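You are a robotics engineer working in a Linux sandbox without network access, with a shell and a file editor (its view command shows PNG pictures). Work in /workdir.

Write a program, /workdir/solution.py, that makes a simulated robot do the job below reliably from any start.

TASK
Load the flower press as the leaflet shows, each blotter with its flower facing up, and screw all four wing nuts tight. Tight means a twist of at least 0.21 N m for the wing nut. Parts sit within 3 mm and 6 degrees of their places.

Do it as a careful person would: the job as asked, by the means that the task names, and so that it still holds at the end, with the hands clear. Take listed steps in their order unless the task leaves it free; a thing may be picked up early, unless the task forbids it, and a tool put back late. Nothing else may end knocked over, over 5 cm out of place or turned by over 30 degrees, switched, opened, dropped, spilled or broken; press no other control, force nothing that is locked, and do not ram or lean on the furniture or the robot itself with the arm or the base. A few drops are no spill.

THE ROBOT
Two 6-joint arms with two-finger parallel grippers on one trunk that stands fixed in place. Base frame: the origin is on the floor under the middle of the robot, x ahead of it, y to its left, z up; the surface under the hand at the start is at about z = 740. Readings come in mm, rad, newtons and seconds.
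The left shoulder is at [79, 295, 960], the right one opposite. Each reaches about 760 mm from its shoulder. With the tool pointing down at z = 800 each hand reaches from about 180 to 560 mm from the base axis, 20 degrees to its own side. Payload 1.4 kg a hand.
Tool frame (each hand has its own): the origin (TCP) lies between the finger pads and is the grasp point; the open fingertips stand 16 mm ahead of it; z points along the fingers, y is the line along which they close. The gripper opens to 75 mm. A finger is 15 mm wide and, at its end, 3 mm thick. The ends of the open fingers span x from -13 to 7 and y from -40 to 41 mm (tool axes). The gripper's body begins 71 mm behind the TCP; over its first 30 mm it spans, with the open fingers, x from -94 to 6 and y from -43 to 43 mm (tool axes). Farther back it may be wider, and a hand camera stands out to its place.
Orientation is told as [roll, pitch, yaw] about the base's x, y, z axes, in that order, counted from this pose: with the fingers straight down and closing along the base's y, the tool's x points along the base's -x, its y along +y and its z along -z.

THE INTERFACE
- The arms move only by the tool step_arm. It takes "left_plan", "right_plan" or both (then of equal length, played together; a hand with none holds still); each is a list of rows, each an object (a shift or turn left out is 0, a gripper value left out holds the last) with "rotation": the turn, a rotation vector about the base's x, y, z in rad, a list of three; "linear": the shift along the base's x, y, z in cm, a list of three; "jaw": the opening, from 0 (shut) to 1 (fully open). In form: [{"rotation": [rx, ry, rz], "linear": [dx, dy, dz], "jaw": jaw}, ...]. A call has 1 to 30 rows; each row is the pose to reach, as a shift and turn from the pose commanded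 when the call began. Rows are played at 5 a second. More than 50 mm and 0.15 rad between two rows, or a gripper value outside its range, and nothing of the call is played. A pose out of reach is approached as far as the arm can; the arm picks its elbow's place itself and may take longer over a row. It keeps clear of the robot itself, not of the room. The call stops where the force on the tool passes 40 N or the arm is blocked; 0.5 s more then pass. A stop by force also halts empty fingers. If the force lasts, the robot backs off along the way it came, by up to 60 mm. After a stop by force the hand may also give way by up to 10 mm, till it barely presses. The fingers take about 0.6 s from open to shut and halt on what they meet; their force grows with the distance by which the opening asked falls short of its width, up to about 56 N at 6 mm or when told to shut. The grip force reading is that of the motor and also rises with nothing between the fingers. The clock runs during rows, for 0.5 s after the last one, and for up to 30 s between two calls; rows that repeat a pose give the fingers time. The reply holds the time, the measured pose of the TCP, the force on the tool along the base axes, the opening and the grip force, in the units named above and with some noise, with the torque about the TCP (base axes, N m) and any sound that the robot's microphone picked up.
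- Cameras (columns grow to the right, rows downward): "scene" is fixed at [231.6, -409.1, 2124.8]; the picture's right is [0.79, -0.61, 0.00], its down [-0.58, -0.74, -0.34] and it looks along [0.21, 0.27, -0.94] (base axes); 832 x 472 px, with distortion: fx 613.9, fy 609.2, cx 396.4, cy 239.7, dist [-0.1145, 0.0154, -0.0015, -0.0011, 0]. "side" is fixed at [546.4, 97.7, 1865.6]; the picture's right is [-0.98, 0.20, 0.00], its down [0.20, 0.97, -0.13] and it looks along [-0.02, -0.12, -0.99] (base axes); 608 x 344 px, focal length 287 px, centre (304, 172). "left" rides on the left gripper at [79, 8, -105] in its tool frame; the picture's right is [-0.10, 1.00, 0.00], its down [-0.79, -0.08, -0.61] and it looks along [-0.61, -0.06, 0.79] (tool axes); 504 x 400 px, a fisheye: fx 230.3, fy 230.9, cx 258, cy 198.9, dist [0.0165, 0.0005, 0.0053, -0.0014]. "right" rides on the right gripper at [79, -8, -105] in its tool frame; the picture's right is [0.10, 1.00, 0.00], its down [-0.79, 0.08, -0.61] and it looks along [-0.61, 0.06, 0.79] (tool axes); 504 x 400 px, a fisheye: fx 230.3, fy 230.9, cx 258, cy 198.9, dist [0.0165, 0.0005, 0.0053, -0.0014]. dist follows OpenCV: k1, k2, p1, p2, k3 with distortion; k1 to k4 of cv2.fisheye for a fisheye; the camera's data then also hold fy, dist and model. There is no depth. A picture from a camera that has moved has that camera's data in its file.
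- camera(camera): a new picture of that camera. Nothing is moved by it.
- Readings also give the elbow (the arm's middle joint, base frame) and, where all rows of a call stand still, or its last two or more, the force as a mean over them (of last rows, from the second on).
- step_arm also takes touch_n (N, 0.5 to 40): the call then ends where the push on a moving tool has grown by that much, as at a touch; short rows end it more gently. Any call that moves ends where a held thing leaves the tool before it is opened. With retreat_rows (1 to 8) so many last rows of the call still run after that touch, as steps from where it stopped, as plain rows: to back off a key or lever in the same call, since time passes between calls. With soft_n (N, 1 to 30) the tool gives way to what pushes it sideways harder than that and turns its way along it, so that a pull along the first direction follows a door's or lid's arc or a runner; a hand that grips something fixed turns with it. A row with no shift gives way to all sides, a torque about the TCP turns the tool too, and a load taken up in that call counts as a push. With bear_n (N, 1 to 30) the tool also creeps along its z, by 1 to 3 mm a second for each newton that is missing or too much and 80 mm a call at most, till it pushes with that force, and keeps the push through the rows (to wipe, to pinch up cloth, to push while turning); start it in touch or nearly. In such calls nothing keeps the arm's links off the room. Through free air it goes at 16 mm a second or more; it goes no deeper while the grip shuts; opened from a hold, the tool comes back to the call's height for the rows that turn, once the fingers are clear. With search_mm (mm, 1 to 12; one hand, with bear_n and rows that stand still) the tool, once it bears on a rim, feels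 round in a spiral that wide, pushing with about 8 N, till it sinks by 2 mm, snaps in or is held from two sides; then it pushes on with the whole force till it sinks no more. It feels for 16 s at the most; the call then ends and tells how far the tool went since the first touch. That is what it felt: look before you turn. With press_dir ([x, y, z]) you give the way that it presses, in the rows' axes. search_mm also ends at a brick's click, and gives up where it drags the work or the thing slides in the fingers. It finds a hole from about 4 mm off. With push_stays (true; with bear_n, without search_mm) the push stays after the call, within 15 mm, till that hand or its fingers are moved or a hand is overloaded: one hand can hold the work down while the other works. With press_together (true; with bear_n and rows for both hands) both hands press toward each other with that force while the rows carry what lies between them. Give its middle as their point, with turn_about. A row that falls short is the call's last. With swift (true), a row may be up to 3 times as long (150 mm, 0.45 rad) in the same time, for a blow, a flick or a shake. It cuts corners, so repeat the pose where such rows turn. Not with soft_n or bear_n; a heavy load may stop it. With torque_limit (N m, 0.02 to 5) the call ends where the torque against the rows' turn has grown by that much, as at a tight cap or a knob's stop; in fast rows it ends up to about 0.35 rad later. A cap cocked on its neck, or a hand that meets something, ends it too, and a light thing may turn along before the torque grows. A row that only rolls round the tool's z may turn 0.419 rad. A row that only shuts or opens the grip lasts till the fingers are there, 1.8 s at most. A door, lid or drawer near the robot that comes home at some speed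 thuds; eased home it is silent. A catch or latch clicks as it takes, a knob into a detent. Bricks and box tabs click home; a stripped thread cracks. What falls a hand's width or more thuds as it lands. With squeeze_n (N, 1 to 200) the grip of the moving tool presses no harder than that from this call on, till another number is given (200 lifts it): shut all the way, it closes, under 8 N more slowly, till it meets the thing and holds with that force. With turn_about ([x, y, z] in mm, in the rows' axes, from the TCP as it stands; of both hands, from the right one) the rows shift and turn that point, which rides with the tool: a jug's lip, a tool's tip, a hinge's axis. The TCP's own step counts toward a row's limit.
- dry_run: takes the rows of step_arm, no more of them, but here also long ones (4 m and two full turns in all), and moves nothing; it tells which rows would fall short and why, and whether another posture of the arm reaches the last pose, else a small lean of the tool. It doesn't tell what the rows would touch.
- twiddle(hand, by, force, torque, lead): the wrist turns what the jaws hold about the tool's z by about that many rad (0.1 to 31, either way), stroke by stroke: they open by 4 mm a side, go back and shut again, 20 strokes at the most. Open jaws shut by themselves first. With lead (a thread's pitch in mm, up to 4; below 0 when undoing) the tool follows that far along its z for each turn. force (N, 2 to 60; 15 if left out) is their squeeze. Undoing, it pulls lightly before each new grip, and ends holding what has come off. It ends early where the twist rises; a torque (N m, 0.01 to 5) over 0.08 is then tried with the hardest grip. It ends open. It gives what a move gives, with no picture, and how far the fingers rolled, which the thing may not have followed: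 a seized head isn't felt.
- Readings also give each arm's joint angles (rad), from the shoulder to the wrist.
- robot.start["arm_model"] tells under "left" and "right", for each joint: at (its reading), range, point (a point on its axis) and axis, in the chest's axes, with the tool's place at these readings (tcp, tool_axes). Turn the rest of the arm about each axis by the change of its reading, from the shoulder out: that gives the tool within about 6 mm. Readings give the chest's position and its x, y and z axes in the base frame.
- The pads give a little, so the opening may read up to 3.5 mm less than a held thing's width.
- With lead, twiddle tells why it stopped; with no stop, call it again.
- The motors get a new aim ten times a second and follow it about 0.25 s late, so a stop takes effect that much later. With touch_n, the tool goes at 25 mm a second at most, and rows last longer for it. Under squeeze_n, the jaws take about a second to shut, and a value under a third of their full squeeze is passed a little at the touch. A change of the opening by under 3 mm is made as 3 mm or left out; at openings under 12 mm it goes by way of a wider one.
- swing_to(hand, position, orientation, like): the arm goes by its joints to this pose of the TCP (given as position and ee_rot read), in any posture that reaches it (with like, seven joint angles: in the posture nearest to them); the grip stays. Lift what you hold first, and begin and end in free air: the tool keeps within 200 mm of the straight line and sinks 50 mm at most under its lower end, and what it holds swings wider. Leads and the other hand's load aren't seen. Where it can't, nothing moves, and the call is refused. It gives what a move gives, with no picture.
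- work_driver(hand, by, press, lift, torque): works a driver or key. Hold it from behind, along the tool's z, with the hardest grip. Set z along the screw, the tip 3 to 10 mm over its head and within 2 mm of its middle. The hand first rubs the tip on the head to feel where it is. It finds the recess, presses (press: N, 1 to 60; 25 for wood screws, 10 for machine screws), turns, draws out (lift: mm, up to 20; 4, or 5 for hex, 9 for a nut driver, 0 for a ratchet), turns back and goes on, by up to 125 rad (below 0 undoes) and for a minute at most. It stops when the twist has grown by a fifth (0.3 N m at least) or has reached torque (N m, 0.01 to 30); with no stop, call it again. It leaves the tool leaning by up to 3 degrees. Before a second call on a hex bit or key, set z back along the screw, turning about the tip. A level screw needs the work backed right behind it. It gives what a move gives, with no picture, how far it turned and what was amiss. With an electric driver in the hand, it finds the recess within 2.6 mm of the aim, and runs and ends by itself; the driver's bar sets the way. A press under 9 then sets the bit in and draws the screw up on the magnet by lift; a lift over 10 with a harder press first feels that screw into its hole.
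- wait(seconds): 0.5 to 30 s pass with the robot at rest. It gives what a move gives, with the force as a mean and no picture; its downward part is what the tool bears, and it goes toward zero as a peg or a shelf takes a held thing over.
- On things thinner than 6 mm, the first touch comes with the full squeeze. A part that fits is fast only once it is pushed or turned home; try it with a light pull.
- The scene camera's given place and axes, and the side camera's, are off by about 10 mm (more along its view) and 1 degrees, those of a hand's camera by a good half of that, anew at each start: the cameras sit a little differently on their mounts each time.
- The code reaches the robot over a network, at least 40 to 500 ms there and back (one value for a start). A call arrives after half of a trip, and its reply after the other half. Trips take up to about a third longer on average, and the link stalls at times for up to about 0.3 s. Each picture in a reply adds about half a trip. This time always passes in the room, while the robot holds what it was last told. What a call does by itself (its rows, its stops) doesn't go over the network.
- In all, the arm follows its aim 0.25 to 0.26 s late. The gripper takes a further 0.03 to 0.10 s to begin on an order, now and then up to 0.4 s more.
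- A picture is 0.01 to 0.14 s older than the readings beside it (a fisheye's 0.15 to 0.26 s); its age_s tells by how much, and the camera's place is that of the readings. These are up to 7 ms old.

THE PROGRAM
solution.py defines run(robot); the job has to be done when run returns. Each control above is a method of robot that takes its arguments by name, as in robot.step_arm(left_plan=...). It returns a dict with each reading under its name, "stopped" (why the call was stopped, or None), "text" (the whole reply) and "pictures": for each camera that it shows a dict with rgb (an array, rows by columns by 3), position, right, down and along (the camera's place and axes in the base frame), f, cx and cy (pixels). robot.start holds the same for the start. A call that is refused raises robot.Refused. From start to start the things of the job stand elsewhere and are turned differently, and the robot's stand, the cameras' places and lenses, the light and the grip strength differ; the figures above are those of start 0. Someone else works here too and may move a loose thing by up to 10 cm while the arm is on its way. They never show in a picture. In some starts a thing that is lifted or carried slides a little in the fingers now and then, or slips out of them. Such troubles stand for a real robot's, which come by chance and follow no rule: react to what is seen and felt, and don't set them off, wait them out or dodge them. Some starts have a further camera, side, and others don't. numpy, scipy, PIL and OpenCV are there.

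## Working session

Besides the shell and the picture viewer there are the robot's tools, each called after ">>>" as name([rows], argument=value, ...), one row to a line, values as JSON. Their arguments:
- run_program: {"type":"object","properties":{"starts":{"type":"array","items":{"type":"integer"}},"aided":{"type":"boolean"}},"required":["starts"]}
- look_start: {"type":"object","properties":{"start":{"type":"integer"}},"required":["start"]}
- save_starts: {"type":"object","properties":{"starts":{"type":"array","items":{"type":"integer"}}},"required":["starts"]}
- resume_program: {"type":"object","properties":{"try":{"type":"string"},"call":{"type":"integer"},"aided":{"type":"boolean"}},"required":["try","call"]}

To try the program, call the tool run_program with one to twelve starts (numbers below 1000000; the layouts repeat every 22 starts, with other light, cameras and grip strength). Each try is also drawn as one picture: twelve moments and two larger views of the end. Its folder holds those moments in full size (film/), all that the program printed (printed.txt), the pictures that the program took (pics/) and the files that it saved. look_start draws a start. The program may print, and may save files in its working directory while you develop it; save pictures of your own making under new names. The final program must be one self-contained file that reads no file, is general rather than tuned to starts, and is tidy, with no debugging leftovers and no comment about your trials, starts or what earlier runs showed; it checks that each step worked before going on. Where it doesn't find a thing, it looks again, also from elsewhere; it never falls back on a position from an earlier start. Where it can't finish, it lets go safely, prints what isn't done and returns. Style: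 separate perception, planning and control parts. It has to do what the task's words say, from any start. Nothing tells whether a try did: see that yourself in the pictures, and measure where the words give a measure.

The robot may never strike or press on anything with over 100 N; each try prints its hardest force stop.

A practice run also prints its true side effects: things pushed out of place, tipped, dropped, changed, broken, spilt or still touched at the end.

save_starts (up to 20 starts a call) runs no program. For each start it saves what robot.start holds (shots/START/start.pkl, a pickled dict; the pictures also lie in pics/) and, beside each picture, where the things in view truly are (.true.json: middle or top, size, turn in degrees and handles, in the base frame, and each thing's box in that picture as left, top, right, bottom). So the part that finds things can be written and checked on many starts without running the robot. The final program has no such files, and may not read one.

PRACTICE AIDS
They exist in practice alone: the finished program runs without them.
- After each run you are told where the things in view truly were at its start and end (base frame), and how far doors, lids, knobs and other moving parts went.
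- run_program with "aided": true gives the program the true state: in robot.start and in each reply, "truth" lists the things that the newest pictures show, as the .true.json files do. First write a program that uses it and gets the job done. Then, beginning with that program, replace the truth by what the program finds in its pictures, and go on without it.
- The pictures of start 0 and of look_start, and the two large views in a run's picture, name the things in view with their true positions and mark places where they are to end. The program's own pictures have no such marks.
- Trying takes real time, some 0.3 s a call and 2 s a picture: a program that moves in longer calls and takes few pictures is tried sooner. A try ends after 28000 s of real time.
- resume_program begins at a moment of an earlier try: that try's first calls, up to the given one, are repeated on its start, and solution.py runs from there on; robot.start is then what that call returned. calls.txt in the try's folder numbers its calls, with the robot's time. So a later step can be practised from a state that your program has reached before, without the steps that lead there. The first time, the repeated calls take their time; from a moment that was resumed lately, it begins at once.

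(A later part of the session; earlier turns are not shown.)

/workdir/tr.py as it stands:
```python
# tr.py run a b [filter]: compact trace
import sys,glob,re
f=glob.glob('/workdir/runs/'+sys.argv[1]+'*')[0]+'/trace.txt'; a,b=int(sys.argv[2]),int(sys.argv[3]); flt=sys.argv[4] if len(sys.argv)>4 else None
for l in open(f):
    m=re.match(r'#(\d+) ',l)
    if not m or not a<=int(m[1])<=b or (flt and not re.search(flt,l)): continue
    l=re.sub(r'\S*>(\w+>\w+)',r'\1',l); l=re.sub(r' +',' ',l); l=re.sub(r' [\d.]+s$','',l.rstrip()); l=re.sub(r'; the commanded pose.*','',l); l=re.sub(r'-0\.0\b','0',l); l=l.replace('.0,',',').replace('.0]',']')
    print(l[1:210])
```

>>> run_program(starts=[66,67,68,69,70,71,75,76,77,79,80,81], aided=true)

```text
start 66: the program ran to its end; ended at 871 s after 434 calls; force stops 2, the hardest at 44 N; side effects: none; picture: runs/033_start66/film.png
truly, at the start (base frame, mm): press base middle [537.0, 3.0, 774.0], turned -89.0 degrees; felt pad middle [538.0, 443.0, 756.0], turned -90.0 degrees; pink flower blotter middle [538.0, -331.0, 755.0], turned -90.0 degrees; felt pad middle [538.0, 377.0, 756.0], turned -90.0 degrees; yellow flower blotter middle [538.0, -265.0, 755.0], turned -90.0 degrees; press board middle [538.0, 179.0, 759.0], turned -90.0 degrees; felt pad middle [538.0, 311.0, 756.0], turned -90.0 degrees; blue flower blotter middle [538.0, -463.0, 755.0], turned -90.0 degrees; felt pad middle [538.0, 245.0, 756.0], turned -90.0 degrees; purple flower blotter middle [538.0, -397.0, 755.0], turned -90.0 degrees; press board middle [538.0, -199.0, 759.0], turned -90.0 degrees; brass washer middle [518.0, 124.0, 754.0], turned -90.0 degrees; brass washer middle [558.0, 124.0, 754.0], turned -90.0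 degrees; brass washer middle [518.0, -144.0, 754.0], turned -90.0 degrees; brass washer middle [558.0, -144.0, 754.0], turned -90.0 degrees; wing nut middle [478.0, 124.0, 753.0], turned -90.0 degrees
truly, at the end (base frame, mm): press base middle [330.0, 5.0, 774.0], turned -89.0 degrees; felt pad middle [538.0, 443.0, 756.0], turned -90.0 degrees; pink flower blotter middle [538.0, -331.0, 755.0], turned -90.0 degrees; felt pad middle [538.0, 377.0, 756.0], turned -90.0 degrees; yellow flower blotter middle [538.0, -265.0, 755.0], turned -90.0 degrees; press board middle [538.0, 179.0, 759.0], turned -90.0 degrees; felt pad middle [538.0, 311.0, 756.0], turned -90.0 degrees; blue flower blotter middle [538.0, -463.0, 755.0], turned -90.0 degrees; felt pad middle [538.0, 245.0, 756.0], turned -90.0 degrees; purple flower blotter middle [538.0, -397.0, 755.0], turned -90.0 degrees; press board middle [538.0, -199.0, 759.0], turned -90.0 degrees; brass washer middle [518.0, 124.0, 754.0], turned -90.0 degrees; brass washer middle [558.0, 124.0, 754.0], turned -90.0 degrees; brass washer middle [518.0, -145.0, 754.0], turned -90.0 degrees; brass washer middle [558.0, -144.0, 754.0], turned -90.0 degrees; wing nut middle [478.0, 124.0, 753.0], turned -90.0 degrees
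While trying to right nuts: the right hand stopped in row 4 (right hand): the held thing left the tool.
While trying to right nuts: the fingers don't get round the nut.
While trying to right nuts: the left hand stopped in row 2 (left hand): the held thing left the tool.
While trying to right nuts: the fingers didn't get hold of the nut.
While trying to right nuts: the right hand stopped in row 19 (right hand): the force on the tool passed its limit at 44 N (the readings are from after the stop).
While trying to right nuts: the fingers didn't get hold of the nut.
While trying to right nuts: the right hand stopped in row 19 (right hand): the force on the tool passed its limit at 40 N (the readings are from after the stop).
While trying to right nuts: the right hand stopped in row 6 (right hand): the held thing left the tool.
While trying to right nuts: the fingers didn't get hold of the nut.
While trying to right nuts: the fingers didn't get hold of the nut.
stopped on purpose
calls 434 clock 870 real 1024

start 67: the program ran to its end; ended at 238 s after 99 calls; force stops 0; side effects: none; picture: runs/033_start67/film.png
truly, at the start (base frame, mm): press base middle [545.0, -73.0, 774.0], turned -90.0 degrees; felt pad middle [488.0, 393.0, 756.0], turned -90.0 degrees; pink flower blotter middle [493.0, -382.0, 755.0], turned -90.0 degrees; felt pad middle [488.0, 327.0, 756.0], turned -90.0 degrees; yellow flower blotter middle [492.0, -316.0, 755.0], turned -90.0 degrees; press board middle [488.0, 129.0, 759.0], turned -90.0 degrees; felt pad middle [488.0, 261.0, 756.0], turned -90.0 degrees; blue flower blotter middle [494.0, -514.0, 755.0], turned -90.0 degrees; felt pad middle [488.0, 195.0, 756.0], turned -90.0 degrees; purple flower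 blotter middle [493.0, -448.0, 755.0], turned -90.0 degrees; press board middle [492.0, -250.0, 759.0], turned -90.0 degrees; brass washer middle [468.0, 74.0, 754.0], turned -90.0 degrees; brass washer middle [508.0, 74.0, 754.0], turned -90.0 degrees; brass washer middle [472.0, -195.0, 754.0], turned -90.0 degrees; brass washer middle [512.0, -195.0, 754.0], turned -90.0 degrees; wing nut middle [428.0, 74.0, 753.0], turned -90.0 degrees
truly, at the end (base frame, mm): press base middle [329.0, -48.0, 774.0], turned -90.0 degrees; felt pad middle [488.0, 393.0, 756.0], turned -90.0 degrees; pink flower blotter middle [493.0, -382.0, 755.0], turned -90.0 degrees; felt pad middle [488.0, 327.0, 756.0], turned -90.0 degrees; yellow flower blotter middle [492.0, -316.0, 755.0], turned -90.0 degrees; press board middle [488.0, 129.0, 759.0], turned -90.0 degrees; felt pad middle [488.0, 261.0, 756.0], turned -90.0 degrees; blue flower blotter middle [494.0, -514.0, 755.0], turned -90.0 degrees; felt pad middle [488.0, 195.0, 756.0], turned -90.0 degrees; purple flower blotter middle [493.0, -448.0, 755.0], turned -90.0 degrees; press board middle [492.0, -243.0, 759.0], turned -89.0 degrees; brass washer middle [468.0, 74.0, 754.0], turned -90.0 degrees; brass washer middle [508.0, 74.0, 754.0], turned -90.0 degrees; brass washer middle [472.0, -195.0, 754.0], turned -90.0 degrees; brass washer middle [512.0, -195.0, 754.0], turned -90.0 degrees; wing nut middle [428.0, 74.0, 753.0], turned -90.0 degrees
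While trying to right nuts: there is no room to take the nut.
stopped on purpose
calls 99 clock 237 real 289

start 68: the program ran to its end; ended at 1132 s after 509 calls; force stops 0; side effects: none; picture: runs/033_start68/film.png
truly, at the start (base frame, mm): press base middle [537.0, -55.0, 774.0], turned -93.0 degrees; felt pad middle [538.0, 393.0, 756.0], turned -90.0 degrees; pink flower blotter middle [543.0, -381.0, 755.0], turned -84.0 degrees; felt pad middle [538.0, 327.0, 756.0], turned -90.0 degrees; yellow flower blotter middle [536.0, -316.0, 755.0], turned -84.0 degrees; press board middle [538.0, 129.0, 759.0], turned -90.0 degrees; felt pad middle [538.0, 261.0, 756.0], turned -90.0 degrees; blue flower blotter middle [558.0, -513.0, 755.0], turned -84.0 degrees; felt pad middle [538.0, 195.0, 756.0], turned -90.0 degrees; purple flower blotter middle [551.0, -447.0, 755.0], turned -84.0 degrees; press board middle [528.0, -250.0, 759.0], turned -84.0 degrees; brass washer middle [518.0, 74.0, 754.0], turned -90.0 degrees; brass washer middle [558.0, 74.0, 754.0], turned -90.0 degrees; brass washer middle [502.0, -198.0, 754.0], turned -84.0 degrees; brass washer middle [542.0, -193.0, 754.0], turned -84.0 degrees; wing nut middle [478.0, 74.0, 753.0], turned -90.0 degrees
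truly, at the end (base frame, mm): press base middle [339.0, 1.0, 774.0], turned -90.0 degrees; felt pad middle [538.0, 393.0, 756.0], turned -90.0 degrees; pink flower blotter middle [543.0, -381.0, 755.0], turned -84.0 degrees; felt pad middle [538.0, 328.0, 756.0], turned -90.0 degrees; yellow flower blotter middle [324.0, -179.0, 742.0], turned -90.0 degrees; press board middle [538.0, 129.0, 759.0], turned -90.0 degrees; felt pad middle [538.0, 262.0, 756.0], turned -90.0 degrees; blue flower blotter middle [558.0, -513.0, 755.0], turned -84.0 degrees; felt pad middle [538.0, 195.0, 756.0], turned -90.0 degrees; purple flower blotter middle [551.0, -447.0, 755.0], turned -84.0 degrees; press board middle [326.0, -252.0, 746.0], turned -90.0 degrees; brass washer middle [518.0, 74.0, 754.0], turned -90.0 degrees; brass washer middle [558.0, 75.0, 754.0], turned -90.0 degrees; brass washer middle [502.0, -198.0, 754.0], turned -84.0 degrees; brass washer middle [542.0, -193.0, 754.0], turned -84.0 degrees; wing nut middle [478.0, 74.0, 753.0], turned -90.0 degrees
While trying to right nuts: the nut isn't where it should be.
While trying to right nuts: the nut isn't where it should be.
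While trying to right nuts: the fingers didn't get hold of the nut.
While trying to right nuts: the nut doesn't come down on the table.
While trying to right nuts: the left hand stopped in row 11 (left hand): the held thing left the tool.
While trying to right nuts: the right hand stopped in row 21 (right hand): the held thing left the tool.
While trying to right nuts: the right hand stopped in row 6 (right hand): the held thing left the tool.
stopped on purpose
calls 509 clock 1131 real 1357

start 69: the program ran to its end; ended at 393 s after 159 calls; force stops 0; side effects: none; picture: runs/033_start69/film.png
truly, at the start (base frame, mm): press base middle [542.0, 46.0, 774.0], turned -88.0 degrees; felt pad middle [488.0, 493.0, 756.0], turned -90.0 degrees; pink flower blotter middle [513.0, -282.0, 755.0], turned -95.0 degrees; felt pad middle [488.0, 427.0, 756.0], turned -90.0 degrees; yellow flower blotter middle [519.0, -216.0, 755.0], turned -95.0 degrees; press board middle [579.0, 234.0, 754.0], turned 92.0 degrees; felt pad middle [488.0, 361.0, 756.0], turned -90.0 degrees; blue flower blotter middle [500.0, -413.0, 755.0], turned -95.0 degrees; felt pad middle [488.0, 295.0, 756.0], turned -90.0 degrees; purple flower blotter middle [506.0, -348.0, 755.0], turned -95.0 degrees; press board middle [525.0, -150.0, 759.0], turned -95.0 degrees; brass washer middle [468.0, 174.0, 754.0], turned -90.0 degrees; brass washer middle [508.0, 174.0, 754.0], turned -90.0 degrees; brass washer middle [510.0, -94.0, 754.0], turned -95.0 degrees; brass washer middle [550.0, -98.0, 754.0], turned -95.0 degrees; wing nut middle [428.0, 174.0, 753.0], turned -90.0 degrees
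truly, at the end (base frame, mm): press base middle [339.0, 3.0, 774.0], turned -88.0 degrees; felt pad middle [488.0, 493.0, 756.0], turned -90.0 degrees; pink flower blotter middle [513.0, -282.0, 755.0], turned -95.0 degrees; felt pad middle [488.0, 427.0, 756.0], turned -90.0 degrees; yellow flower blotter middle [519.0, -216.0, 755.0], turned -95.0 degrees; press board middle [579.0, 234.0, 754.0], turned 92.0 degrees; felt pad middle [488.0, 361.0, 756.0], turned -90.0 degrees; blue flower blotter middle [500.0, -413.0, 755.0], turned -95.0 degrees; felt pad middle [488.0, 295.0, 756.0], turned -90.0 degrees; purple flower blotter middle [506.0, -348.0, 755.0], turned -95.0 degrees; press board middle [525.0, -150.0, 759.0], turned -95.0 degrees; brass washer middle [468.0, 174.0, 754.0], turned -90.0 degrees; brass washer middle [508.0, 174.0, 754.0], turned -90.0 degrees; brass washer middle [510.0, -94.0, 754.0], turned -95.0 degrees; brass washer middle [550.0, -98.0, 754.0], turned -95.0 degrees; wing nut middle [428.0, 174.0, 753.0], turned -90.0 degrees
While trying to right nuts: the right hand stopped in row 6 (right hand): the held thing left the tool.
stopped on purpose
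calls 159 clock 391 real 498

start 70: the program ran to its end; ended at 455 s after 226 calls; force stops 0; side effects: none; picture: runs/033_start70/film.png
truly, at the start (base frame, mm): press base middle [537.0, -7.0, 774.0], turned -82.0 degrees; felt pad middle [488.0, 444.0, 756.0], turned -90.0 degrees; pink flower blotter middle [488.0, -331.0, 755.0], turned -90.0 degrees; felt pad middle [488.0, 378.0, 756.0], turned -90.0 degrees; yellow flower blotter middle [488.0, -265.0, 755.0], turned -90.0 degrees; press board middle [488.0, 180.0, 759.0], turned -90.0 degrees; felt pad middle [488.0, 312.0, 756.0], turned -90.0 degrees; blue flower blotter middle [488.0, -463.0, 755.0], turned -90.0 degrees; felt pad middle [488.0, 246.0, 756.0], turned -90.0 degrees; purple flower blotter middle [488.0, -397.0, 755.0], turned -90.0 degrees; press board middle [488.0, -199.0, 759.0], turned -90.0 degrees; brass washer middle [468.0, 125.0, 754.0], turned -90.0 degrees; brass washer middle [508.0, 125.0, 754.0], turned -90.0 degrees; brass washer middle [468.0, -144.0, 754.0], turned -90.0 degrees; brass washer middle [508.0, -144.0, 754.0], turned -90.0 degrees; wing nut middle [540.0, 113.0, 751.0], turned 127.0 degrees
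truly, at the end (base frame, mm): press base middle [327.0, 1.0, 774.0], turned -91.0 degrees; felt pad middle [488.0, 444.0, 756.0], turned -90.0 degrees; pink flower blotter middle [488.0, -331.0, 755.0], turned -90.0 degrees; felt pad middle [488.0, 378.0, 756.0], turned -90.0 degrees; yellow flower blotter middle [488.0, -265.0, 755.0], turned -90.0 degrees; press board middle [488.0, 180.0, 759.0], turned -90.0 degrees; felt pad middle [488.0, 312.0, 756.0], turned -90.0 degrees; blue flower blotter middle [488.0, -463.0, 755.0], turned -90.0 degrees; felt pad middle [488.0, 246.0, 756.0], turned -90.0 degrees; purple flower blotter middle [488.0, -397.0, 755.0], turned -90.0 degrees; press board middle [488.0, -199.0, 759.0], turned -90.0 degrees; brass washer middle [468.0, 125.0, 754.0], turned -90.0 degrees; brass washer middle [508.0, 125.0, 754.0], turned -90.0 degrees; brass washer middle [468.0, -144.0, 754.0], turned -90.0 degrees; brass washer middle [508.0, -144.0, 754.0], turned -90.0 degrees; wing nut middle [339.0, 160.0, 748.0], turned 64.0 degrees
stopped on purpose
calls 226 clock 454 real 606

start 71: the program ran to its end; ended at 251 s after 106 calls; force stops 0; side effects: none; picture: runs/033_start71/film.png
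truly, at the start (base frame, mm): press base middle [551.0, 44.0, 774.0], turned -91.0 degrees; felt pad middle [538.0, 493.0, 756.0], turned -90.0 degrees; pink flower blotter middle [550.0, -276.0, 755.0], turned -85.0 degrees; felt pad middle [538.0, 427.0, 756.0], turned -90.0 degrees; yellow flower blotter middle [544.0, -211.0, 755.0], turned -85.0 degrees; press board middle [538.0, 229.0, 759.0], turned -90.0 degrees; felt pad middle [538.0, 361.0, 756.0], turned -90.0 degrees; blue flower blotter middle [560.0, -408.0, 755.0], turned -85.0 degrees; felt pad middle [538.0, 295.0, 756.0], turned -90.0 degrees; purple flower blotter middle [555.0, -342.0, 755.0], turned -85.0 degrees; press board middle [539.0, -145.0, 759.0], turned -85.0 degrees; brass washer middle [518.0, 174.0, 754.0], turned -90.0 degrees; brass washer middle [558.0, 174.0, 754.0], turned -90.0 degrees; brass washer middle [514.0, -92.0, 754.0], turned -85.0 degrees; brass washer middle [554.0, -88.0, 754.0], turned -85.0 degrees; wing nut middle [478.0, 174.0, 753.0], turned -90.0 degrees
truly, at the end (base frame, mm): press base middle [339.0, 4.0, 774.0], turned -89.0 degrees; felt pad middle [538.0, 493.0, 756.0], turned -90.0 degrees; pink flower blotter middle [550.0, -276.0, 755.0], turned -85.0 degrees; felt pad middle [538.0, 427.0, 756.0], turned -90.0 degrees; yellow flower blotter middle [544.0, -211.0, 755.0], turned -85.0 degrees; press board middle [538.0, 229.0, 759.0], turned -90.0 degrees; felt pad middle [538.0, 361.0, 756.0], turned -90.0 degrees; blue flower blotter middle [560.0, -408.0, 755.0], turned -85.0 degrees; felt pad middle [538.0, 295.0, 756.0], turned -90.0 degrees; purple flower blotter middle [555.0, -342.0, 755.0], turned -85.0 degrees; press board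 middle [539.0, -145.0, 759.0], turned -85.0 degrees; brass washer middle [518.0, 174.0, 754.0], turned -90.0 degrees; brass washer middle [558.0, 174.0, 754.0], turned -90.0 degrees; brass washer middle [514.0, -92.0, 754.0], turned -85.0 degrees; brass washer middle [554.0, -88.0, 754.0], turned -85.0 degrees; wing nut middle [478.0, 174.0, 753.0], turned -90.0 degrees
While trying to right nuts: the left hand doesn't arrive where it is to go.
stopped on purpose
calls 106 clock 250 real 309

start 75: the program ran to its end; ended at 193 s after 87 calls; force stops 0; side effects: none; picture: runs/033_start75/film.png
truly, at the start (base frame, mm): press base middle [537.0, -66.0, 774.0], turned -88.0 degrees; felt pad middle [538.0, 393.0, 756.0], turned -90.0 degrees; pink flower blotter middle [546.0, -380.0, 755.0], turned -88.0 degrees; felt pad middle [538.0, 327.0, 756.0], turned -90.0 degrees; yellow flower blotter middle [544.0, -314.0, 755.0], turned -88.0 degrees; press board middle [538.0, 129.0, 759.0], turned -90.0 degrees; felt pad middle [538.0, 261.0, 756.0], turned -90.0 degrees; blue flower blotter middle [550.0, -512.0, 755.0], turned -88.0 degrees; felt pad middle [538.0, 195.0, 756.0], turned -90.0 degrees; purple flower blotter middle [548.0, -446.0, 755.0], turned -88.0 degrees; press board middle [543.0, -248.0, 759.0], turned -88.0 degrees; brass washer middle [518.0, 74.0, 754.0], turned -90.0 degrees; brass washer middle [558.0, 74.0, 754.0], turned -90.0 degrees; brass washer middle [521.0, -194.0, 754.0], turned -88.0 degrees; brass washer middle [561.0, -193.0, 754.0], turned -88.0 degrees; wing nut middle [478.0, 74.0, 753.0], turned -90.0 degrees
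truly, at the end (base frame, mm): press base middle [325.0, -2.0, 774.0], turned -92.0 degrees; felt pad middle [538.0, 393.0, 756.0], turned -90.0 degrees; pink flower blotter middle [546.0, -380.0, 755.0], turned -88.0 degrees; felt pad middle [538.0, 327.0, 756.0], turned -90.0 degrees; yellow flower blotter middle [544.0, -314.0, 755.0], turned -88.0 degrees; press board middle [538.0, 129.0, 759.0], turned -90.0 degrees; felt pad middle [538.0, 261.0, 756.0], turned -90.0 degrees; blue flower blotter middle [550.0, -512.0, 755.0], turned -88.0 degrees; felt pad middle [538.0, 195.0, 756.0], turned -90.0 degrees; purple flower blotter middle [548.0, -446.0, 755.0], turned -88.0 degrees; press board middle [543.0, -248.0, 759.0], turned -88.0 degrees; brass washer middle [518.0, 74.0, 754.0], turned -90.0 degrees; brass washer middle [558.0, 74.0, 754.0], turned -90.0 degrees; brass washer middle [521.0, -194.0, 754.0], turned -88.0 degrees; brass washer middle [561.0, -193.0, 754.0], turned -88.0 degrees; wing nut middle [478.0, 75.0, 753.0], turned -90.0 degrees
stopped on purpose
calls 87 clock 192 real 259

start 76: the program ran to its end; ended at 289 s after 149 calls; force stops 0; side effects: none; picture: runs/033_start76/film.png
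truly, at the start (base frame, mm): press base middle [550.0, 90.0, 774.0], turned -90.0 degrees; felt pad middle [538.0, 543.0, 756.0], turned -90.0 degrees; pink flower blotter middle [540.0, -222.0, 755.0], turned -88.0 degrees; felt pad middle [538.0, 477.0, 756.0], turned -90.0 degrees; yellow flower blotter middle [538.0, -156.0, 755.0], turned -88.0 degrees; press board middle [538.0, 279.0, 759.0], turned -90.0 degrees; felt pad middle [538.0, 411.0, 756.0], turned -90.0 degrees; blue flower blotter middle [545.0, -353.0, 755.0], turned -88.0 degrees; felt pad middle [538.0, 345.0, 756.0], turned -90.0 degrees; purple flower blotter middle [543.0, -288.0, 755.0], turned -88.0 degrees; press board middle [536.0, -90.0, 759.0], turned -88.0 degrees; brass washer middle [518.0, 224.0, 754.0], turned -90.0 degrees; brass washer middle [558.0, 224.0, 754.0], turned -90.0 degrees; brass washer middle [514.0, -35.0, 754.0], turned -88.0 degrees; brass washer middle [554.0, -34.0, 754.0], turned -88.0 degrees; wing nut middle [478.0, 224.0, 753.0], turned -90.0 degrees
truly, at the end (base frame, mm): press base middle [332.0, -7.0, 774.0], turned -89.0 degrees; felt pad middle [538.0, 543.0, 756.0], turned -90.0 degrees; pink flower blotter middle [540.0, -222.0, 755.0], turned -88.0 degrees; felt pad middle [538.0, 477.0, 756.0], turned -90.0 degrees; yellow flower blotter middle [538.0, -156.0, 755.0], turned -88.0 degrees; press board middle [538.0, 279.0, 759.0], turned -90.0 degrees; felt pad middle [538.0, 411.0, 756.0], turned -90.0 degrees; blue flower blotter middle [545.0, -353.0, 755.0], turned -88.0 degrees; felt pad middle [538.0, 345.0, 756.0], turned -90.0 degrees; purple flower blotter middle [543.0, -288.0, 755.0], turned -88.0 degrees; press board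 middle [536.0, -90.0, 759.0], turned -88.0 degrees; brass washer middle [518.0, 224.0, 754.0], turned -90.0 degrees; brass washer middle [558.0, 224.0, 754.0], turned -90.0 degrees; brass washer middle [514.0, -35.0, 754.0], turned -88.0 degrees; brass washer middle [554.0, -34.0, 754.0], turned -88.0 degrees; wing nut middle [478.0, 224.0, 753.0], turned -90.0 degrees
While trying to right nuts: the left hand doesn't arrive where it is to go.
While trying to right nuts: the left hand doesn't arrive where it is to go.
stopped on purpose
calls 149 clock 289 real 388

start 77: the program ran to its end; ended at 872 s after 396 calls; force stops 0; side effects: none; picture: runs/033_start77/film.png
truly, at the start (base frame, mm): press base middle [476.0, 141.0, 774.0], turned -91.0 degrees; felt pad middle [438.0, 593.0, 756.0], turned -90.0 degrees; pink flower blotter middle [438.0, -181.0, 755.0], turned -90.0 degrees; felt pad middle [438.0, 527.0, 756.0], turned -90.0 degrees; yellow flower blotter middle [438.0, -116.0, 755.0], turned -90.0 degrees; press board middle [438.0, 329.0, 759.0], turned -90.0 degrees; felt pad middle [438.0, 461.0, 756.0], turned -90.0 degrees; blue flower blotter middle [438.0, -314.0, 755.0], turned -90.0 degrees; felt pad middle [438.0, 395.0, 756.0], turned -90.0 degrees; purple flower blotter middle [438.0, -247.0, 755.0], turned -90.0 degrees; press board middle [438.0, -50.0, 759.0], turned -90.0 degrees; brass washer middle [418.0, 274.0, 754.0], turned -90.0 degrees; brass washer middle [458.0, 274.0, 754.0], turned -90.0 degrees; brass washer middle [418.0, 5.0, 754.0], turned -90.0 degrees; brass washer middle [458.0, 5.0, 754.0], turned -90.0 degrees; wing nut middle [340.0, 324.0, 746.0], turned -85.0 degrees
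truly, at the end (base frame, mm): press base middle [328.0, 128.0, 774.0], turned -89.0 degrees; felt pad middle [438.0, 593.0, 756.0], turned -90.0 degrees; pink flower blotter middle [438.0, -181.0, 755.0], turned -90.0 degrees; felt pad middle [438.0, 527.0, 756.0], turned -90.0 degrees; yellow flower blotter middle [438.0, -115.0, 755.0], turned -90.0 degrees; press board middle [439.0, 329.0, 759.0], turned -90.0 degrees; felt pad middle [438.0, 466.0, 756.0], turned -84.0 degrees; blue flower blotter middle [438.0, -313.0, 755.0], turned -90.0 degrees; felt pad middle [441.0, 409.0, 756.0], turned -75.0 degrees; purple flower blotter middle [438.0, -247.0, 755.0], turned -90.0 degrees; press board middle [438.0, -49.0, 759.0], turned -90.0 degrees; brass washer middle [419.0, 274.0, 754.0], turned -90.0 degrees; brass washer middle [459.0, 274.0, 754.0], turned -90.0 degrees; brass washer middle [418.0, 6.0, 754.0], turned -90.0 degrees; brass washer middle [458.0, 6.0, 754.0], turned -90.0 degrees; wing nut middle [225.0, 395.0, 748.0], turned 110.0 degrees
While trying to right nuts: the fingers didn't get hold of the nut.
While trying to right nuts: the left hand stopped in row 2 (left hand): the held thing left the tool.
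While trying to right nuts: the fingers didn't get hold of the nut.
While trying to right nuts: the left hand stopped in row 7 (left hand): the held thing left the tool.
stopped on purpose
calls 396 clock 872 real 1155

start 79: the program ran to its end; ended at 1718 s after 738 calls; force stops 1, the hardest at 40 N; side effects: none; picture: runs/033_start79/film.png
truly, at the start (base frame, mm): press base middle [556.0, 80.0, 774.0], turned -90.0 degrees; felt pad middle [538.0, 543.0, 756.0], turned -90.0 degrees; pink flower blotter middle [538.0, -232.0, 755.0], turned -90.0 degrees; felt pad middle [538.0, 477.0, 756.0], turned -90.0 degrees; yellow flower blotter middle [538.0, -166.0, 755.0], turned -90.0 degrees; press board middle [538.0, 279.0, 759.0], turned -90.0 degrees; felt pad middle [538.0, 411.0, 756.0], turned -90.0 degrees; blue flower blotter middle [538.0, -363.0, 755.0], turned -90.0 degrees; felt pad middle [538.0, 345.0, 756.0], turned -90.0 degrees; purple flower blotter middle [538.0, -298.0, 755.0], turned -90.0 degrees; press board middle [541.0, -54.0, 759.0], turned -83.0 degrees; brass washer middle [518.0, 224.0, 754.0], turned -90.0 degrees; brass washer middle [558.0, 224.0, 754.0], turned -90.0 degrees; wing nut middle [478.0, 224.0, 753.0], turned -90.0 degrees; wing nut middle [598.0, 224.0, 753.0], turned -90.0 degrees; wing nut middle [435.0, -23.0, 746.0], turned 68.0 degrees
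truly, at the end (base frame, mm): press base middle [338.0, -8.0, 774.0], turned -90.0 degrees; felt pad middle [538.0, 543.0, 756.0], turned -90.0 degrees; pink flower blotter middle [538.0, -232.0, 755.0], turned -90.0 degrees; felt pad middle [538.0, 477.0, 756.0], turned -90.0 degrees; yellow flower blotter middle [538.0, -166.0, 755.0], turned -90.0 degrees; press board middle [538.0, 279.0, 759.0], turned -90.0 degrees; felt pad middle [538.0, 411.0, 756.0], turned -90.0 degrees; blue flower blotter middle [538.0, -363.0, 755.0], turned -90.0 degrees; felt pad middle [538.0, 345.0, 756.0], turned -90.0 degrees; purple flower blotter middle [538.0, -298.0, 755.0], turned -90.0 degrees; press board middle [541.0, -54.0, 759.0], turned -83.0 degrees; brass washer middle [518.0, 224.0, 754.0], turned -90.0 degrees; brass washer middle [558.0, 224.0, 754.0], turned -90.0 degrees; wing nut middle [478.0, 224.0, 753.0], turned -90.0 degrees; wing nut middle [598.0, 224.0, 753.0], turned -90.0 degrees; wing nut middle [333.0, -376.0, 746.0], turned -45.0 degrees
While trying to right nuts: the right hand stopped in row 5 (right hand): the held thing left the tool.
While trying to right nuts: the right hand stopped in row 2 (right hand): the force on the tool passed its limit at 40 N (the readings are from after the stop).
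While trying to right nuts: the right hand stopped in row 6 (right hand): the held thing left the tool.
While trying to right nuts: the right hand stopped in row 30 (right hand): the arm was blocked.
While trying to right nuts: the right hand stopped in row 27 (right hand): the arm was blocked.
While trying to right nuts: the right hand stopped in row 24 (right hand): the arm was blocked.
While trying to right nuts: the right hand stopped in row 23 (right hand): the arm was blocked.
While trying to right nuts: the right hand stopped in row 24 (right hand): the arm was blocked (forearm on something outside).
While trying to right nuts: the right hand stopped in row 24 (right hand): the arm was blocked (forearm on something outside).
While trying to right nuts: the right hand stopped in row 24 (right hand): the arm was blocked (forearm on something outside).
While trying to right nuts: the right hand stopped in row 30 (right hand): the arm was blocked (forearm on something outside).
Not done: right nuts.
calls 738 clock 1718 real 2049

start 80: the program ran to its end; ended at 159 s after 63 calls; force stops 0; side effects: none; picture: runs/033_start80/film.png
truly, at the start (base frame, mm): press base middle [517.0, -59.0, 774.0], turned -98.0 degrees; felt pad middle [538.0, 393.0, 756.0], turned -90.0 degrees; pink flower blotter middle [519.0, -381.0, 755.0], turned -88.0 degrees; felt pad middle [538.0, 327.0, 756.0], turned -90.0 degrees; yellow flower blotter middle [517.0, -315.0, 755.0], turned -88.0 degrees; press board middle [538.0, 129.0, 759.0], turned -90.0 degrees; felt pad middle [538.0, 261.0, 756.0], turned -90.0 degrees; blue flower blotter middle [522.0, -513.0, 755.0], turned -88.0 degrees; felt pad middle [538.0, 195.0, 756.0], turned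 -90.0 degrees; purple flower blotter middle [520.0, -447.0, 755.0], turned -88.0 degrees; press board middle [468.0, -259.0, 758.0], turned -96.0 degrees; brass washer middle [518.0, 74.0, 754.0], turned -90.0 degrees; brass washer middle [558.0, 74.0, 754.0], turned -90.0 degrees; brass washer middle [493.0, -194.0, 754.0], turned -88.0 degrees; brass washer middle [533.0, -193.0, 754.0], turned -88.0 degrees; wing nut middle [478.0, 74.0, 753.0], turned -90.0 degrees
truly, at the end (base frame, mm): press base middle [332.0, -2.0, 774.0], turned -91.0 degrees; felt pad middle [538.0, 393.0, 756.0], turned -90.0 degrees; pink flower blotter middle [519.0, -381.0, 755.0], turned -88.0 degrees; felt pad middle [538.0, 327.0, 756.0], turned -90.0 degrees; yellow flower blotter middle [517.0, -315.0, 755.0], turned -88.0 degrees; press board middle [538.0, 129.0, 759.0], turned -90.0 degrees; felt pad middle [538.0, 261.0, 756.0], turned -90.0 degrees; blue flower blotter middle [522.0, -513.0, 755.0], turned -88.0 degrees; felt pad middle [538.0, 195.0, 756.0], turned -90.0 degrees; purple flower blotter middle [520.0, -447.0, 755.0], turned -88.0 degrees; press board middle [468.0, -259.0, 758.0], turned -96.0 degrees; brass washer middle [518.0, 74.0, 754.0], turned -90.0 degrees; brass washer middle [558.0, 74.0, 754.0], turned -90.0 degrees; brass washer middle [493.0, -194.0, 754.0], turned -88.0 degrees; brass washer middle [533.0, -193.0, 754.0], turned -88.0 degrees; wing nut middle [478.0, 74.0, 753.0], turned -90.0 degrees
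stopped on purpose
calls 63 clock 158 real 186

start 81: the program ran to its end; ended at 447 s after 187 calls; force stops 0; side effects: none; picture: runs/033_start81/film.png
truly, at the start (base frame, mm): press base middle [510.0, -10.0, 774.0], turned -89.0 degrees; felt pad middle [488.0, 443.0, 756.0], turned -90.0 degrees; pink flower blotter middle [487.0, -327.0, 755.0], turned -87.0 degrees; felt pad middle [488.0, 377.0, 756.0], turned -90.0 degrees; yellow flower blotter middle [484.0, -261.0, 755.0], turned -87.0 degrees; press board middle [488.0, 179.0, 759.0], turned -90.0 degrees; felt pad middle [488.0, 311.0, 756.0], turned -90.0 degrees; blue flower blotter middle [493.0, -459.0, 755.0], turned -87.0 degrees; felt pad middle [488.0, 245.0, 756.0], turned -90.0 degrees; purple flower blotter middle [490.0, -393.0, 755.0], turned -87.0 degrees; press board middle [480.0, -195.0, 759.0], turned -87.0 degrees; brass washer middle [468.0, 124.0, 754.0], turned -90.0 degrees; brass washer middle [508.0, 124.0, 754.0], turned -90.0 degrees; brass washer middle [458.0, -141.0, 754.0], turned -87.0 degrees; brass washer middle [498.0, -139.0, 754.0], turned -87.0 degrees; wing nut middle [552.0, 107.0, 751.0], turned -9.0 degrees
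truly, at the end (base frame, mm): press base middle [332.0, 0.0, 774.0], turned -92.0 degrees; felt pad middle [488.0, 444.0, 756.0], turned -90.0 degrees; pink flower blotter middle [487.0, -327.0, 755.0], turned -87.0 degrees; felt pad middle [488.0, 378.0, 756.0], turned -90.0 degrees; yellow flower blotter middle [484.0, -261.0, 755.0], turned -87.0 degrees; press board middle [303.0, 135.0, 746.0], turned -90.0 degrees; felt pad middle [488.0, 312.0, 756.0], turned -90.0 degrees; blue flower blotter middle [493.0, -459.0, 755.0], turned -87.0 degrees; felt pad middle [488.0, 246.0, 756.0], turned -90.0 degrees; purple flower blotter middle [490.0, -393.0, 755.0], turned -87.0 degrees; press board middle [480.0, -195.0, 759.0], turned -87.0 degrees; brass washer middle [468.0, 125.0, 754.0], turned -90.0 degrees; brass washer middle [508.0, 125.0, 754.0], turned -90.0 degrees; brass washer middle [458.0, -141.0, 754.0], turned -87.0 degrees; brass washer middle [498.0, -139.0, 754.0], turned -87.0 degrees; wing nut middle [348.0, 272.0, 748.0], turned 86.0 degrees
stopped on purpose
calls 187 clock 446 real 571
```

```bash
cd /workdir; for s in 66 67 68 69 70 71 75 76; do echo "== $s"; python tr.py 033_start$s 0 5000 'PICK|PUT|PUSH|INSPECT|SETBACK' | sed -e 's/along0 //; s/slack/sl/; s/width/w/; s/stopped in row [0-9]* (.* hand)//; s/(the readings.*)//' | cut -c1-130; done
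```

```text
== 66
78 INSPECT nut [631.7,-125.3,746.8] lean85 roll22 sup0.89
78 PICK nut [632,-125,747] lean85 R pitch0.72 lift3.1 firm0.61 sl13 w28.3 ahead3 head0.35 gr
90 SETBACK the right hand : the held thing left the tool travel>move
98 INSPECT nut [637.5,-116,745.5] lean123 roll1 sup0.78
98 PICK nut [637,-116,746] lean123 R pitch0.72 lift0.0 firm1.00 sl13 w10.0 ahead1 head-0.29 HUB
113 PUT nut [349.9,-240.4,745] lean91 roll1 pitch0.66 yaw0.00 low738.6 tips743.9
121 INSPECT nut [351,-241.8,746.5] lean91 roll-3 sup0.49
121 PICK nut [351,-242,747] lean91 R pitch-0.72 lift3.0 firm1.00 sl13 w31.0 ahead-1 head1.59 gr
135 SETBACK the fingers don't get round the nut _set_aside>pick
144 INSPECT nut [350.9,-241.9,746.5] lean91 roll-3 sup0.49
144 PICK nut [351,-242,746] lean91 L pitch0.72 lift3.7 firm1.00 sl13 w31.0 ahead0 head-1.55 gr
156 SETBACK the left hand : the held thing left the tool pick>set_opening
166 INSPECT nut [369.9,-257.9,745.4] lean123 roll0 sup0.94
166 PICK nut [370,-258,745] lean123 R pitch-0.00 lift4.2 firm1.00 sl13 w31.0 ahead0 head-0.34 gr
180 PUT nut [305.4,-193.9,746.3] lean122 roll2 pitch0.06 yaw0.00 low740.5 tips739.9
189 INSPECT nut [305.5,-193.4,745.5] lean123 roll1 sup0.92
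189 PICK nut [305,-193,745] lean123 R pitch-0.72 lift6.2 firm0.88 sl13 w31.0 ahead-1 head0.02 gr
205 SETBACK the fingers didn't get hold of the nut _set_aside>pick
212 SETBACK the right hand : the force on the tool passed its limit at 44 N  travel>move
223 INSPECT nut [293.3,-174.4,745.4] lean122 roll0 sup0.89
223 PICK nut [293,-174,745] lean122 R pitch-0.00 lift4.2 firm1.00 sl13 w31.0 ahead0 head-0.19 gr
237 PUT nut [305.2,-195.6,746.7] lean122 roll0 pitch0.06 yaw-0.00 low741.2 tips740.3
245 INSPECT nut [305.4,-196.1,745.4] lean123 roll-0 sup0.93
245 PICK nut [305,-196,745] lean123 R pitch-0.72 lift6.2 firm0.97 sl13 w31.0 ahead-1 head0.01 gr
261 SETBACK the fingers didn't get hold of the nut _set_aside>pick
268 SETBACK the right hand : the force on the tool passed its limit at 40 N  travel>move
280 INSPECT nut [297.2,-195.5,746.3] lean91 roll-5 sup0.78
280 PICK nut [297,-195,746] lean91 R pitch-0.27 lift2.5 firm1.00 sl13 w30.9 ahead-2 head0.09 gr
290 SETBACK the right hand : the held thing left the tool _set_aside>pick
300 INSPECT nut [263.8,-187.4,745.5] lean125 roll0 sup0.88
300 PICK nut [264,-187,745] lean125 R pitch-0.36 lift5.9 firm0.87 sl13 w31.0 ahead-2 head-0.21 gr
314 PUT nut [319.1,-225.4,746.9] lean121 roll-0 pitch-0.43 yaw-0.79 low741.4 tips740.6
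322 INSPECT nut [319.6,-225.6,745.5] lean123 roll0 sup0.92
322 PICK nut [320,-226,745] lean123 R pitch-0.00 lift4.2 firm1.00 sl13 w31.0 ahead0 head-0.76 gr
336 PUT nut [319.9,-224.7,748.3] lean120 roll-0 pitch-0.12 yaw-0.79 low742.8 tips740.3
345 INSPECT nut [319.1,-225.3,745.5] lean124 roll1 sup0.92
345 PICK nut [319,-225,746] lean124 R pitch-0.00 lift4.2 firm1.00 sl13 w31.0 ahead0 head-0.79 gr
360 PUT nut [320,-225.3,748.4] lean121 roll-0 pitch-0.12 yaw-0.79 low742.9 tips740.0
369 INSPECT nut [319.3,-225.3,745.5] lean123 roll1 sup0.94
369 PICK nut [319,-225,746] lean123 R pitch-0.00 lift4.2 firm1.00 sl13 w31.0 ahead0 head-0.79 gr
383 PUT nut [321.2,-224.9,748.5] lean121 roll-1 pitch-0.12 yaw-0.78 low742.9 tips740.3
392 INSPECT nut [320.7,-224.9,745.5] lean123 roll0 sup0.93
392 PICK nut [321,-225,745] lean123 R pitch-0.72 lift6.2 firm0.98 sl13 w31.0 ahead-1 head2.36 gr
408 SETBACK the fingers didn't get hold of the nut _set_aside>pick
417 INSPECT nut [319.6,-247.4,746.5] lean92 roll-4 sup0.75
417 PICK nut [320,-247,747] lean92 R pitch0.72 lift3.8 firm1.00 sl13 w30.9 ahead0 head-0.99 gr
425 SETBACK the fingers didn't get hold of the nut _set_aside>pick
434 INSPECT nut [329.8,-264.6,748] lean1 roll-0 sup0.77
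== 67
61 INSPECT nut [324.7,-203.2,746.4] lean90 roll1 sup0.87
61 PICK nut [325,-203,746] lean90 R pitch-0.63 lift3.9 firm1.00 sl13 w31.0 ahead2 head0.25 gr
64 SETBACK there is no room to take the nut pick>follow
77 INSPECT nut [324.4,-203.3,746.4] lean93 roll1 sup0.91
77 PICK nut [324,-203,746] lean93 R pitch-0.18 lift2.2 firm1.00 sl13 w31.0 ahead0 head0.26 gr
91 PUT nut [351.7,-314.6,750.6] lean28 roll-1 pitch0.91 yaw0.00 low740.6 tips745.3
99 INSPECT nut [343.8,-313.5,748] lean1 roll1 sup0.81
== 68
63 INSPECT nut [629,81.7,746.5] lean91 roll-1 sup0.84
70 INSPECT nut [617.3,-173.3,746.4] lean92 roll2 sup0.84
70 PICK nut [629,82,746] lean91 L pitch0.72 lift3.8 firm1.00 sl13 w31.0 ahead0 head0.03 gr
76 SETBACK the nut isn't where it should be _set_aside>pick
87 INSPECT nut [628.9,82.2,746.5] lean91 roll-1 sup0.81
87 PICK nut [629,82,746] lean91 L pitch0.72 lift3.7 firm1.00 sl13 w31.0 ahead0 head-0.02 gr
92 SETBACK the nut isn't where it should be _set_aside>pick
103 INSPECT nut [629,82.1,746.5] lean91 roll-0 sup0.83
103 PUSH nut [629,82,746] [17,17,0] [749, 749, 749, 744, 740]
116 INSPECT nut [633.8,83,745.5] lean122 roll3 sup0.93
116 PICK nut [634,83,746] lean122 L pitch0.72 lift7.0 firm0.57 sl13 w31.0 ahead0 head0.21 gr
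130 PUT nut [306.6,225,746] lean120 roll0 pitch0.73 yaw-0.79 low740.5 tips739.9
139 INSPECT nut [305,224.9,745.5] lean123 roll1 sup0.90
139 PICK nut [305,225,745] lean123 L pitch-0.00 lift4.2 firm0.99 sl13 w31.0 ahead0 head-0.81 gr
153 PUT nut [305.1,225.1,746.4] lean123 roll-0 pitch0.06 yaw0.00 low740.8 tips740.0
161 INSPECT nut [305.4,224.9,745.4] lean123 roll-1 sup0.95
161 PICK nut [305,225,745] lean123 L pitch-0.00 lift4.3 firm0.97 sl13 w31.0 ahead0 head-0.02 gr
175 PUT nut [303,195.1,745.6] lean121 roll-0 pitch0.06 yaw0.00 low740.2 tips740.2
183 INSPECT nut [302.2,194.1,745.4] lean122 roll-1 sup0.95
183 PICK nut [302,194,745] lean122 L pitch-0.72 lift6.2 firm0.82 sl13 w31.0 ahead-1 head-0.03 gr
199 SETBACK the fingers didn't get hold of the nut _set_aside>pick
212 INSPECT nut [294.3,195.2,746.6] lean92 roll18 sup0.89
212 PICK nut [294,195,747] lean92 L pitch-0.72 lift3.0 firm0.82 sl13 w30.3 ahead0 head0.77 gr
234 SETBACK the nut doesn't come down on the table _set_aside>put_down
240 PUT nut [385.1,193.5,754.3] lean3 roll-3 pitch0.94 yaw0.00 low746.0 tips748.5
251 INSPECT nut [380.8,184.6,745.4] lean123 roll-0 sup0.91
251 PICK nut [381,185,745] lean123 L pitch-0.00 lift4.2 firm1.00 sl13 w31.0 ahead0 head-0.78 gr
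265 PUT nut [303.7,195.7,746.3] lean123 roll0 pitch0.05 yaw0.00 low740.7 tips740.0
273 INSPECT nut [304,196,745.4] lean123 roll-1 sup0.95
273 PICK nut [304,196,745] lean123 L pitch-0.00 lift4.2 firm0.99 sl13 w31.0 ahead0 head-0.02 gr
287 PUT nut [304.4,195.6,746] lean123 roll-1 pitch0.06 yaw0.00 low740.0 tips740.1
295 INSPECT nut [304.2,195.7,745.5] lean123 roll0 sup0.94
295 PICK nut [304,196,745] lean123 L pitch-0.72 lift6.2 firm0.95 sl13 w31.0 ahead-1 head-0.01 gr
313 SETBACK the left hand : the held thing left the tool _set_aside>pick
342 INSPECT nut [294.4,198.2,748] lean1 roll-1 sup0.65
342 PICK nut [617,-173,746] lean90 R pitch0.45 lift0.0 firm1.00 sl13 w8.0 ahead0 head-0.32 HUB
357 PUT nut [336.2,-314.8,748.1] lean90 roll-1 pitch0.49 yaw-0.00 low741.7 tips742.6
366 INSPECT nut [334,-313.7,746.4] lean90 roll6 sup0.66
366 PICK nut [334,-314,746] lean90 R pitch-0.63 lift3.1 firm1.00 sl13 w30.8 ahead-2 head1.58 gr
378 SETBACK the right hand : the held thing left the tool travel>move
386 INSPECT nut [453.5,-291.9,750.3] lean120 roll0 sup0.68
386 PICK yellow [530,-319,755] lean0 R pitch0.00 lift0.0 firm1.00 sl13 w46.0 ahead0 head0.11
400 PUT yellow [319.4,-180.1,750] lean0 roll-0 pitch0.00 yaw-0.00 low747.6 tips739.8
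403 PICK board [523,-254,759] lean0 R pitch0.00 lift0.0 firm1.00 sl13 w46.0 ahead0 head0.11
417 PUT board [321,-254.9,750.2] lean1 roll-0 pitch0.00 yaw-0.00 low743.1 tips739.6
420 PICK nut [454,-292,751] lean108 R pitch0.18 lift0.0 firm0.90 sl13 w9.0 ahead0 head-0.22 HUB
434 PUT nut [350,-420.3,746.3] lean91 roll1 pitch0.30 yaw0.00 low739.9 tips743.2
442 INSPECT nut [348.5,-419.3,746.6] lean92 roll18 sup0.89
442 PICK nut [349,-419,747] lean92 R pitch-0.54 lift3.0 firm0.81 sl13 w30.3 ahead-1 head1.80 gr
454 SETBACK the right hand : the held thing left the tool _set_aside>pick
464 INSPECT nut [362.5,-414.7,745.4] lean122 roll2 sup0.73
464 PICK nut [363,-415,745] lean122 R pitch-0.00 lift4.2 firm0.95 sl13 w31.0 ahead0 head-0.47 gr
478 PUT nut [335.6,-404.6,746.5] lean116 roll6 pitch0.00 yaw0.52 low740.1 tips739.1
486 INSPECT nut [335.7,-404.6,746.4] lean91 roll1 sup0.77
486 PICK nut [336,-405,746] lean91 R pitch0.72 lift3.8 firm1.00 sl13 w31.0 ahead0 head0.57 gr
500 PUT nut [291.2,-329.1,753.7] lean7 roll-1 pitch-0.73 yaw-0.01 low745.1 tips745.9
509 INSPECT nut [293.1,-328.3,748] lean1 roll-0 sup0.75
== 69
88 INSPECT nut [577,-80,751.4] lean89 roll-0 sup0.89
88 PICK nut [577,-80,751] lean89 R pitch0.54 lift1.1 firm1.00 sl13 w8.0 ahead2 head-0.27 HUB
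102 PUT nut [349.7,-255,746.5] lean89 roll2 pitch0.54 yaw-0.00 low739.9 tips744.3
110 INSPECT nut [349.9,-256,746.7] lean90 roll17 sup0.86
110 PICK nut [350,-256,747] lean90 R pitch-0.63 lift2.8 firm1.00 sl13 w30.5 ahead-1 head1.61 gr
120 SETBACK the right hand : the held thing left the tool _set_aside>pick
125 PUT nut [354.8,-254.5,753.8] lean3 roll-0 pitch0.93 yaw-0.00 low745.4 tips744.0
136 INSPECT nut [355.5,-265.5,746.6] lean90 roll-19 sup0.84
136 PICK nut [355,-265,747] lean90 R pitch0.63 lift3.5 firm0.77 sl13 w30.2 ahead1 head0.75 gr
150 PUT nut [275.1,-194.5,753.2] lean10 roll-1 pitch-0.73 yaw-0.00 low744.2 tips746.9
159 INSPECT nut [278.4,-196,747.9] lean2 roll-1 sup0.74
== 70
112 INSPECT nut [543.2,112.1,751.3] lean93 roll1 sup0.87
118 INSPECT nut [584.1,191.1,746.7] lean90 roll20 sup0.72
118 PICK nut [543,112,752] lean92 L pitch0.54 lift0.0 firm0.97 sl13 w8.0 ahead0 head-0.91 HUB
132 PUT nut [335.9,209.1,746.4] lean88 roll1 pitch0.55 yaw0.26 low739.7 tips743.2
140 INSPECT nut [337.1,210.4,746.6] lean91 roll18 sup0.84
140 PICK nut [337,210,747] lean91 L pitch-0.72 lift2.9 firm0.88 sl13 w30.4 ahead-1 head1.84 gr
163 PUT nut [339,161.3,753.1] lean2 roll-1 pitch0.93 yaw-0.53 low745.0 tips746.2
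171 INSPECT nut [341.5,158.8,748] lean0 roll0 sup0.72
171 PICK nut [584,191,747] lean89 L pitch0.27 lift0.0 firm0.99 sl13 w8.0 ahead0 head0.06 HUB
188 PUT nut [353,269.1,745.6] lean89 roll-1 pitch0.68 yaw0.26 low739.2 tips742.6
196 INSPECT nut [350.5,268.2,746.4] lean91 roll-2 sup0.56
196 PICK nut [351,268,746] lean91 L pitch-0.72 lift3.1 firm1.00 sl13 w31.0 ahead-1 head1.80 gr
218 PUT nut [352.6,326.9,754] lean1 roll1 pitch0.93 yaw-0.28 low745.8 tips746.2
226 INSPECT nut [356.1,329.5,748] lean2 roll-1 sup0.77
== 71
76 INSPECT nut [658.5,404.3,746.5] lean90 roll0 sup0.93
76 PICK nut [659,404,746] lean90 L pitch0.72 lift3.7 firm1.00 sl13 w31.0 ahead1 head-0.74 gr
89 SETBACK the left hand doesn't arrive where it is to go put_down>travel
94 PUT nut [304.9,270.8,754.9] lean5 roll-2 pitch-0.73 yaw-0.00 low746.4 tips746.9
106 INSPECT nut [305.7,271.8,748] lean2 roll-1 sup0.71
== 75
64 INSPECT nut [643.4,76.6,746.4] lean90 roll-0 sup0.91
64 PICK nut [643,77,746] lean90 L pitch0.63 lift4.3 firm0.97 sl13 w30.0 ahead0 head-0.26 gr
78 PUT nut [305.6,224.6,754.4] lean20 roll18 pitch-0.73 yaw-0.00 low744.6 tips746.7
87 INSPECT nut [306.6,221,748] lean1 roll-0 sup0.77
== 76
64 INSPECT nut [601.1,211.2,751.4] lean90 roll1 sup0.81
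64 PICK nut [601,211,751] lean90 L pitch0.54 lift0.0 firm1.00 sl13 w8.0 ahead1 head-0.51 HUB
78 PUT nut [354.3,300,746.9] lean89 roll0 pitch0.80 yaw0.00 low740.4 tips746.1
86 INSPECT nut [353.5,300.6,746.5] lean92 roll3 sup0.63
86 PICK nut [354,301,747] lean92 L pitch-0.72 lift3.0 firm1.00 sl13 w31.0 ahead-1 head-1.56 gr
108 PUT nut [399.8,272,757] lean3 roll-0 pitch0.94 yaw0.01 low748.7 tips746.6
116 INSPECT nut [392.2,261.1,746.4] lean90 roll-3 sup0.68
116 PICK nut [392,261,746] lean90 L pitch0.72 lift3.8 firm1.00 sl13 w31.0 ahead0 head0.49 gr
131 PUT nut [274.9,240.3,754.2] lean5 roll-3 pitch-0.73 yaw0.00 low745.7 tips748.2
136 SETBACK the left hand doesn't arrive where it is to go look_at>travel
139 SETBACK the left hand doesn't arrive where it is to go look_at>travel
149 INSPECT nut [276.8,240.3,748] lean0 roll-0 sup0.73
```

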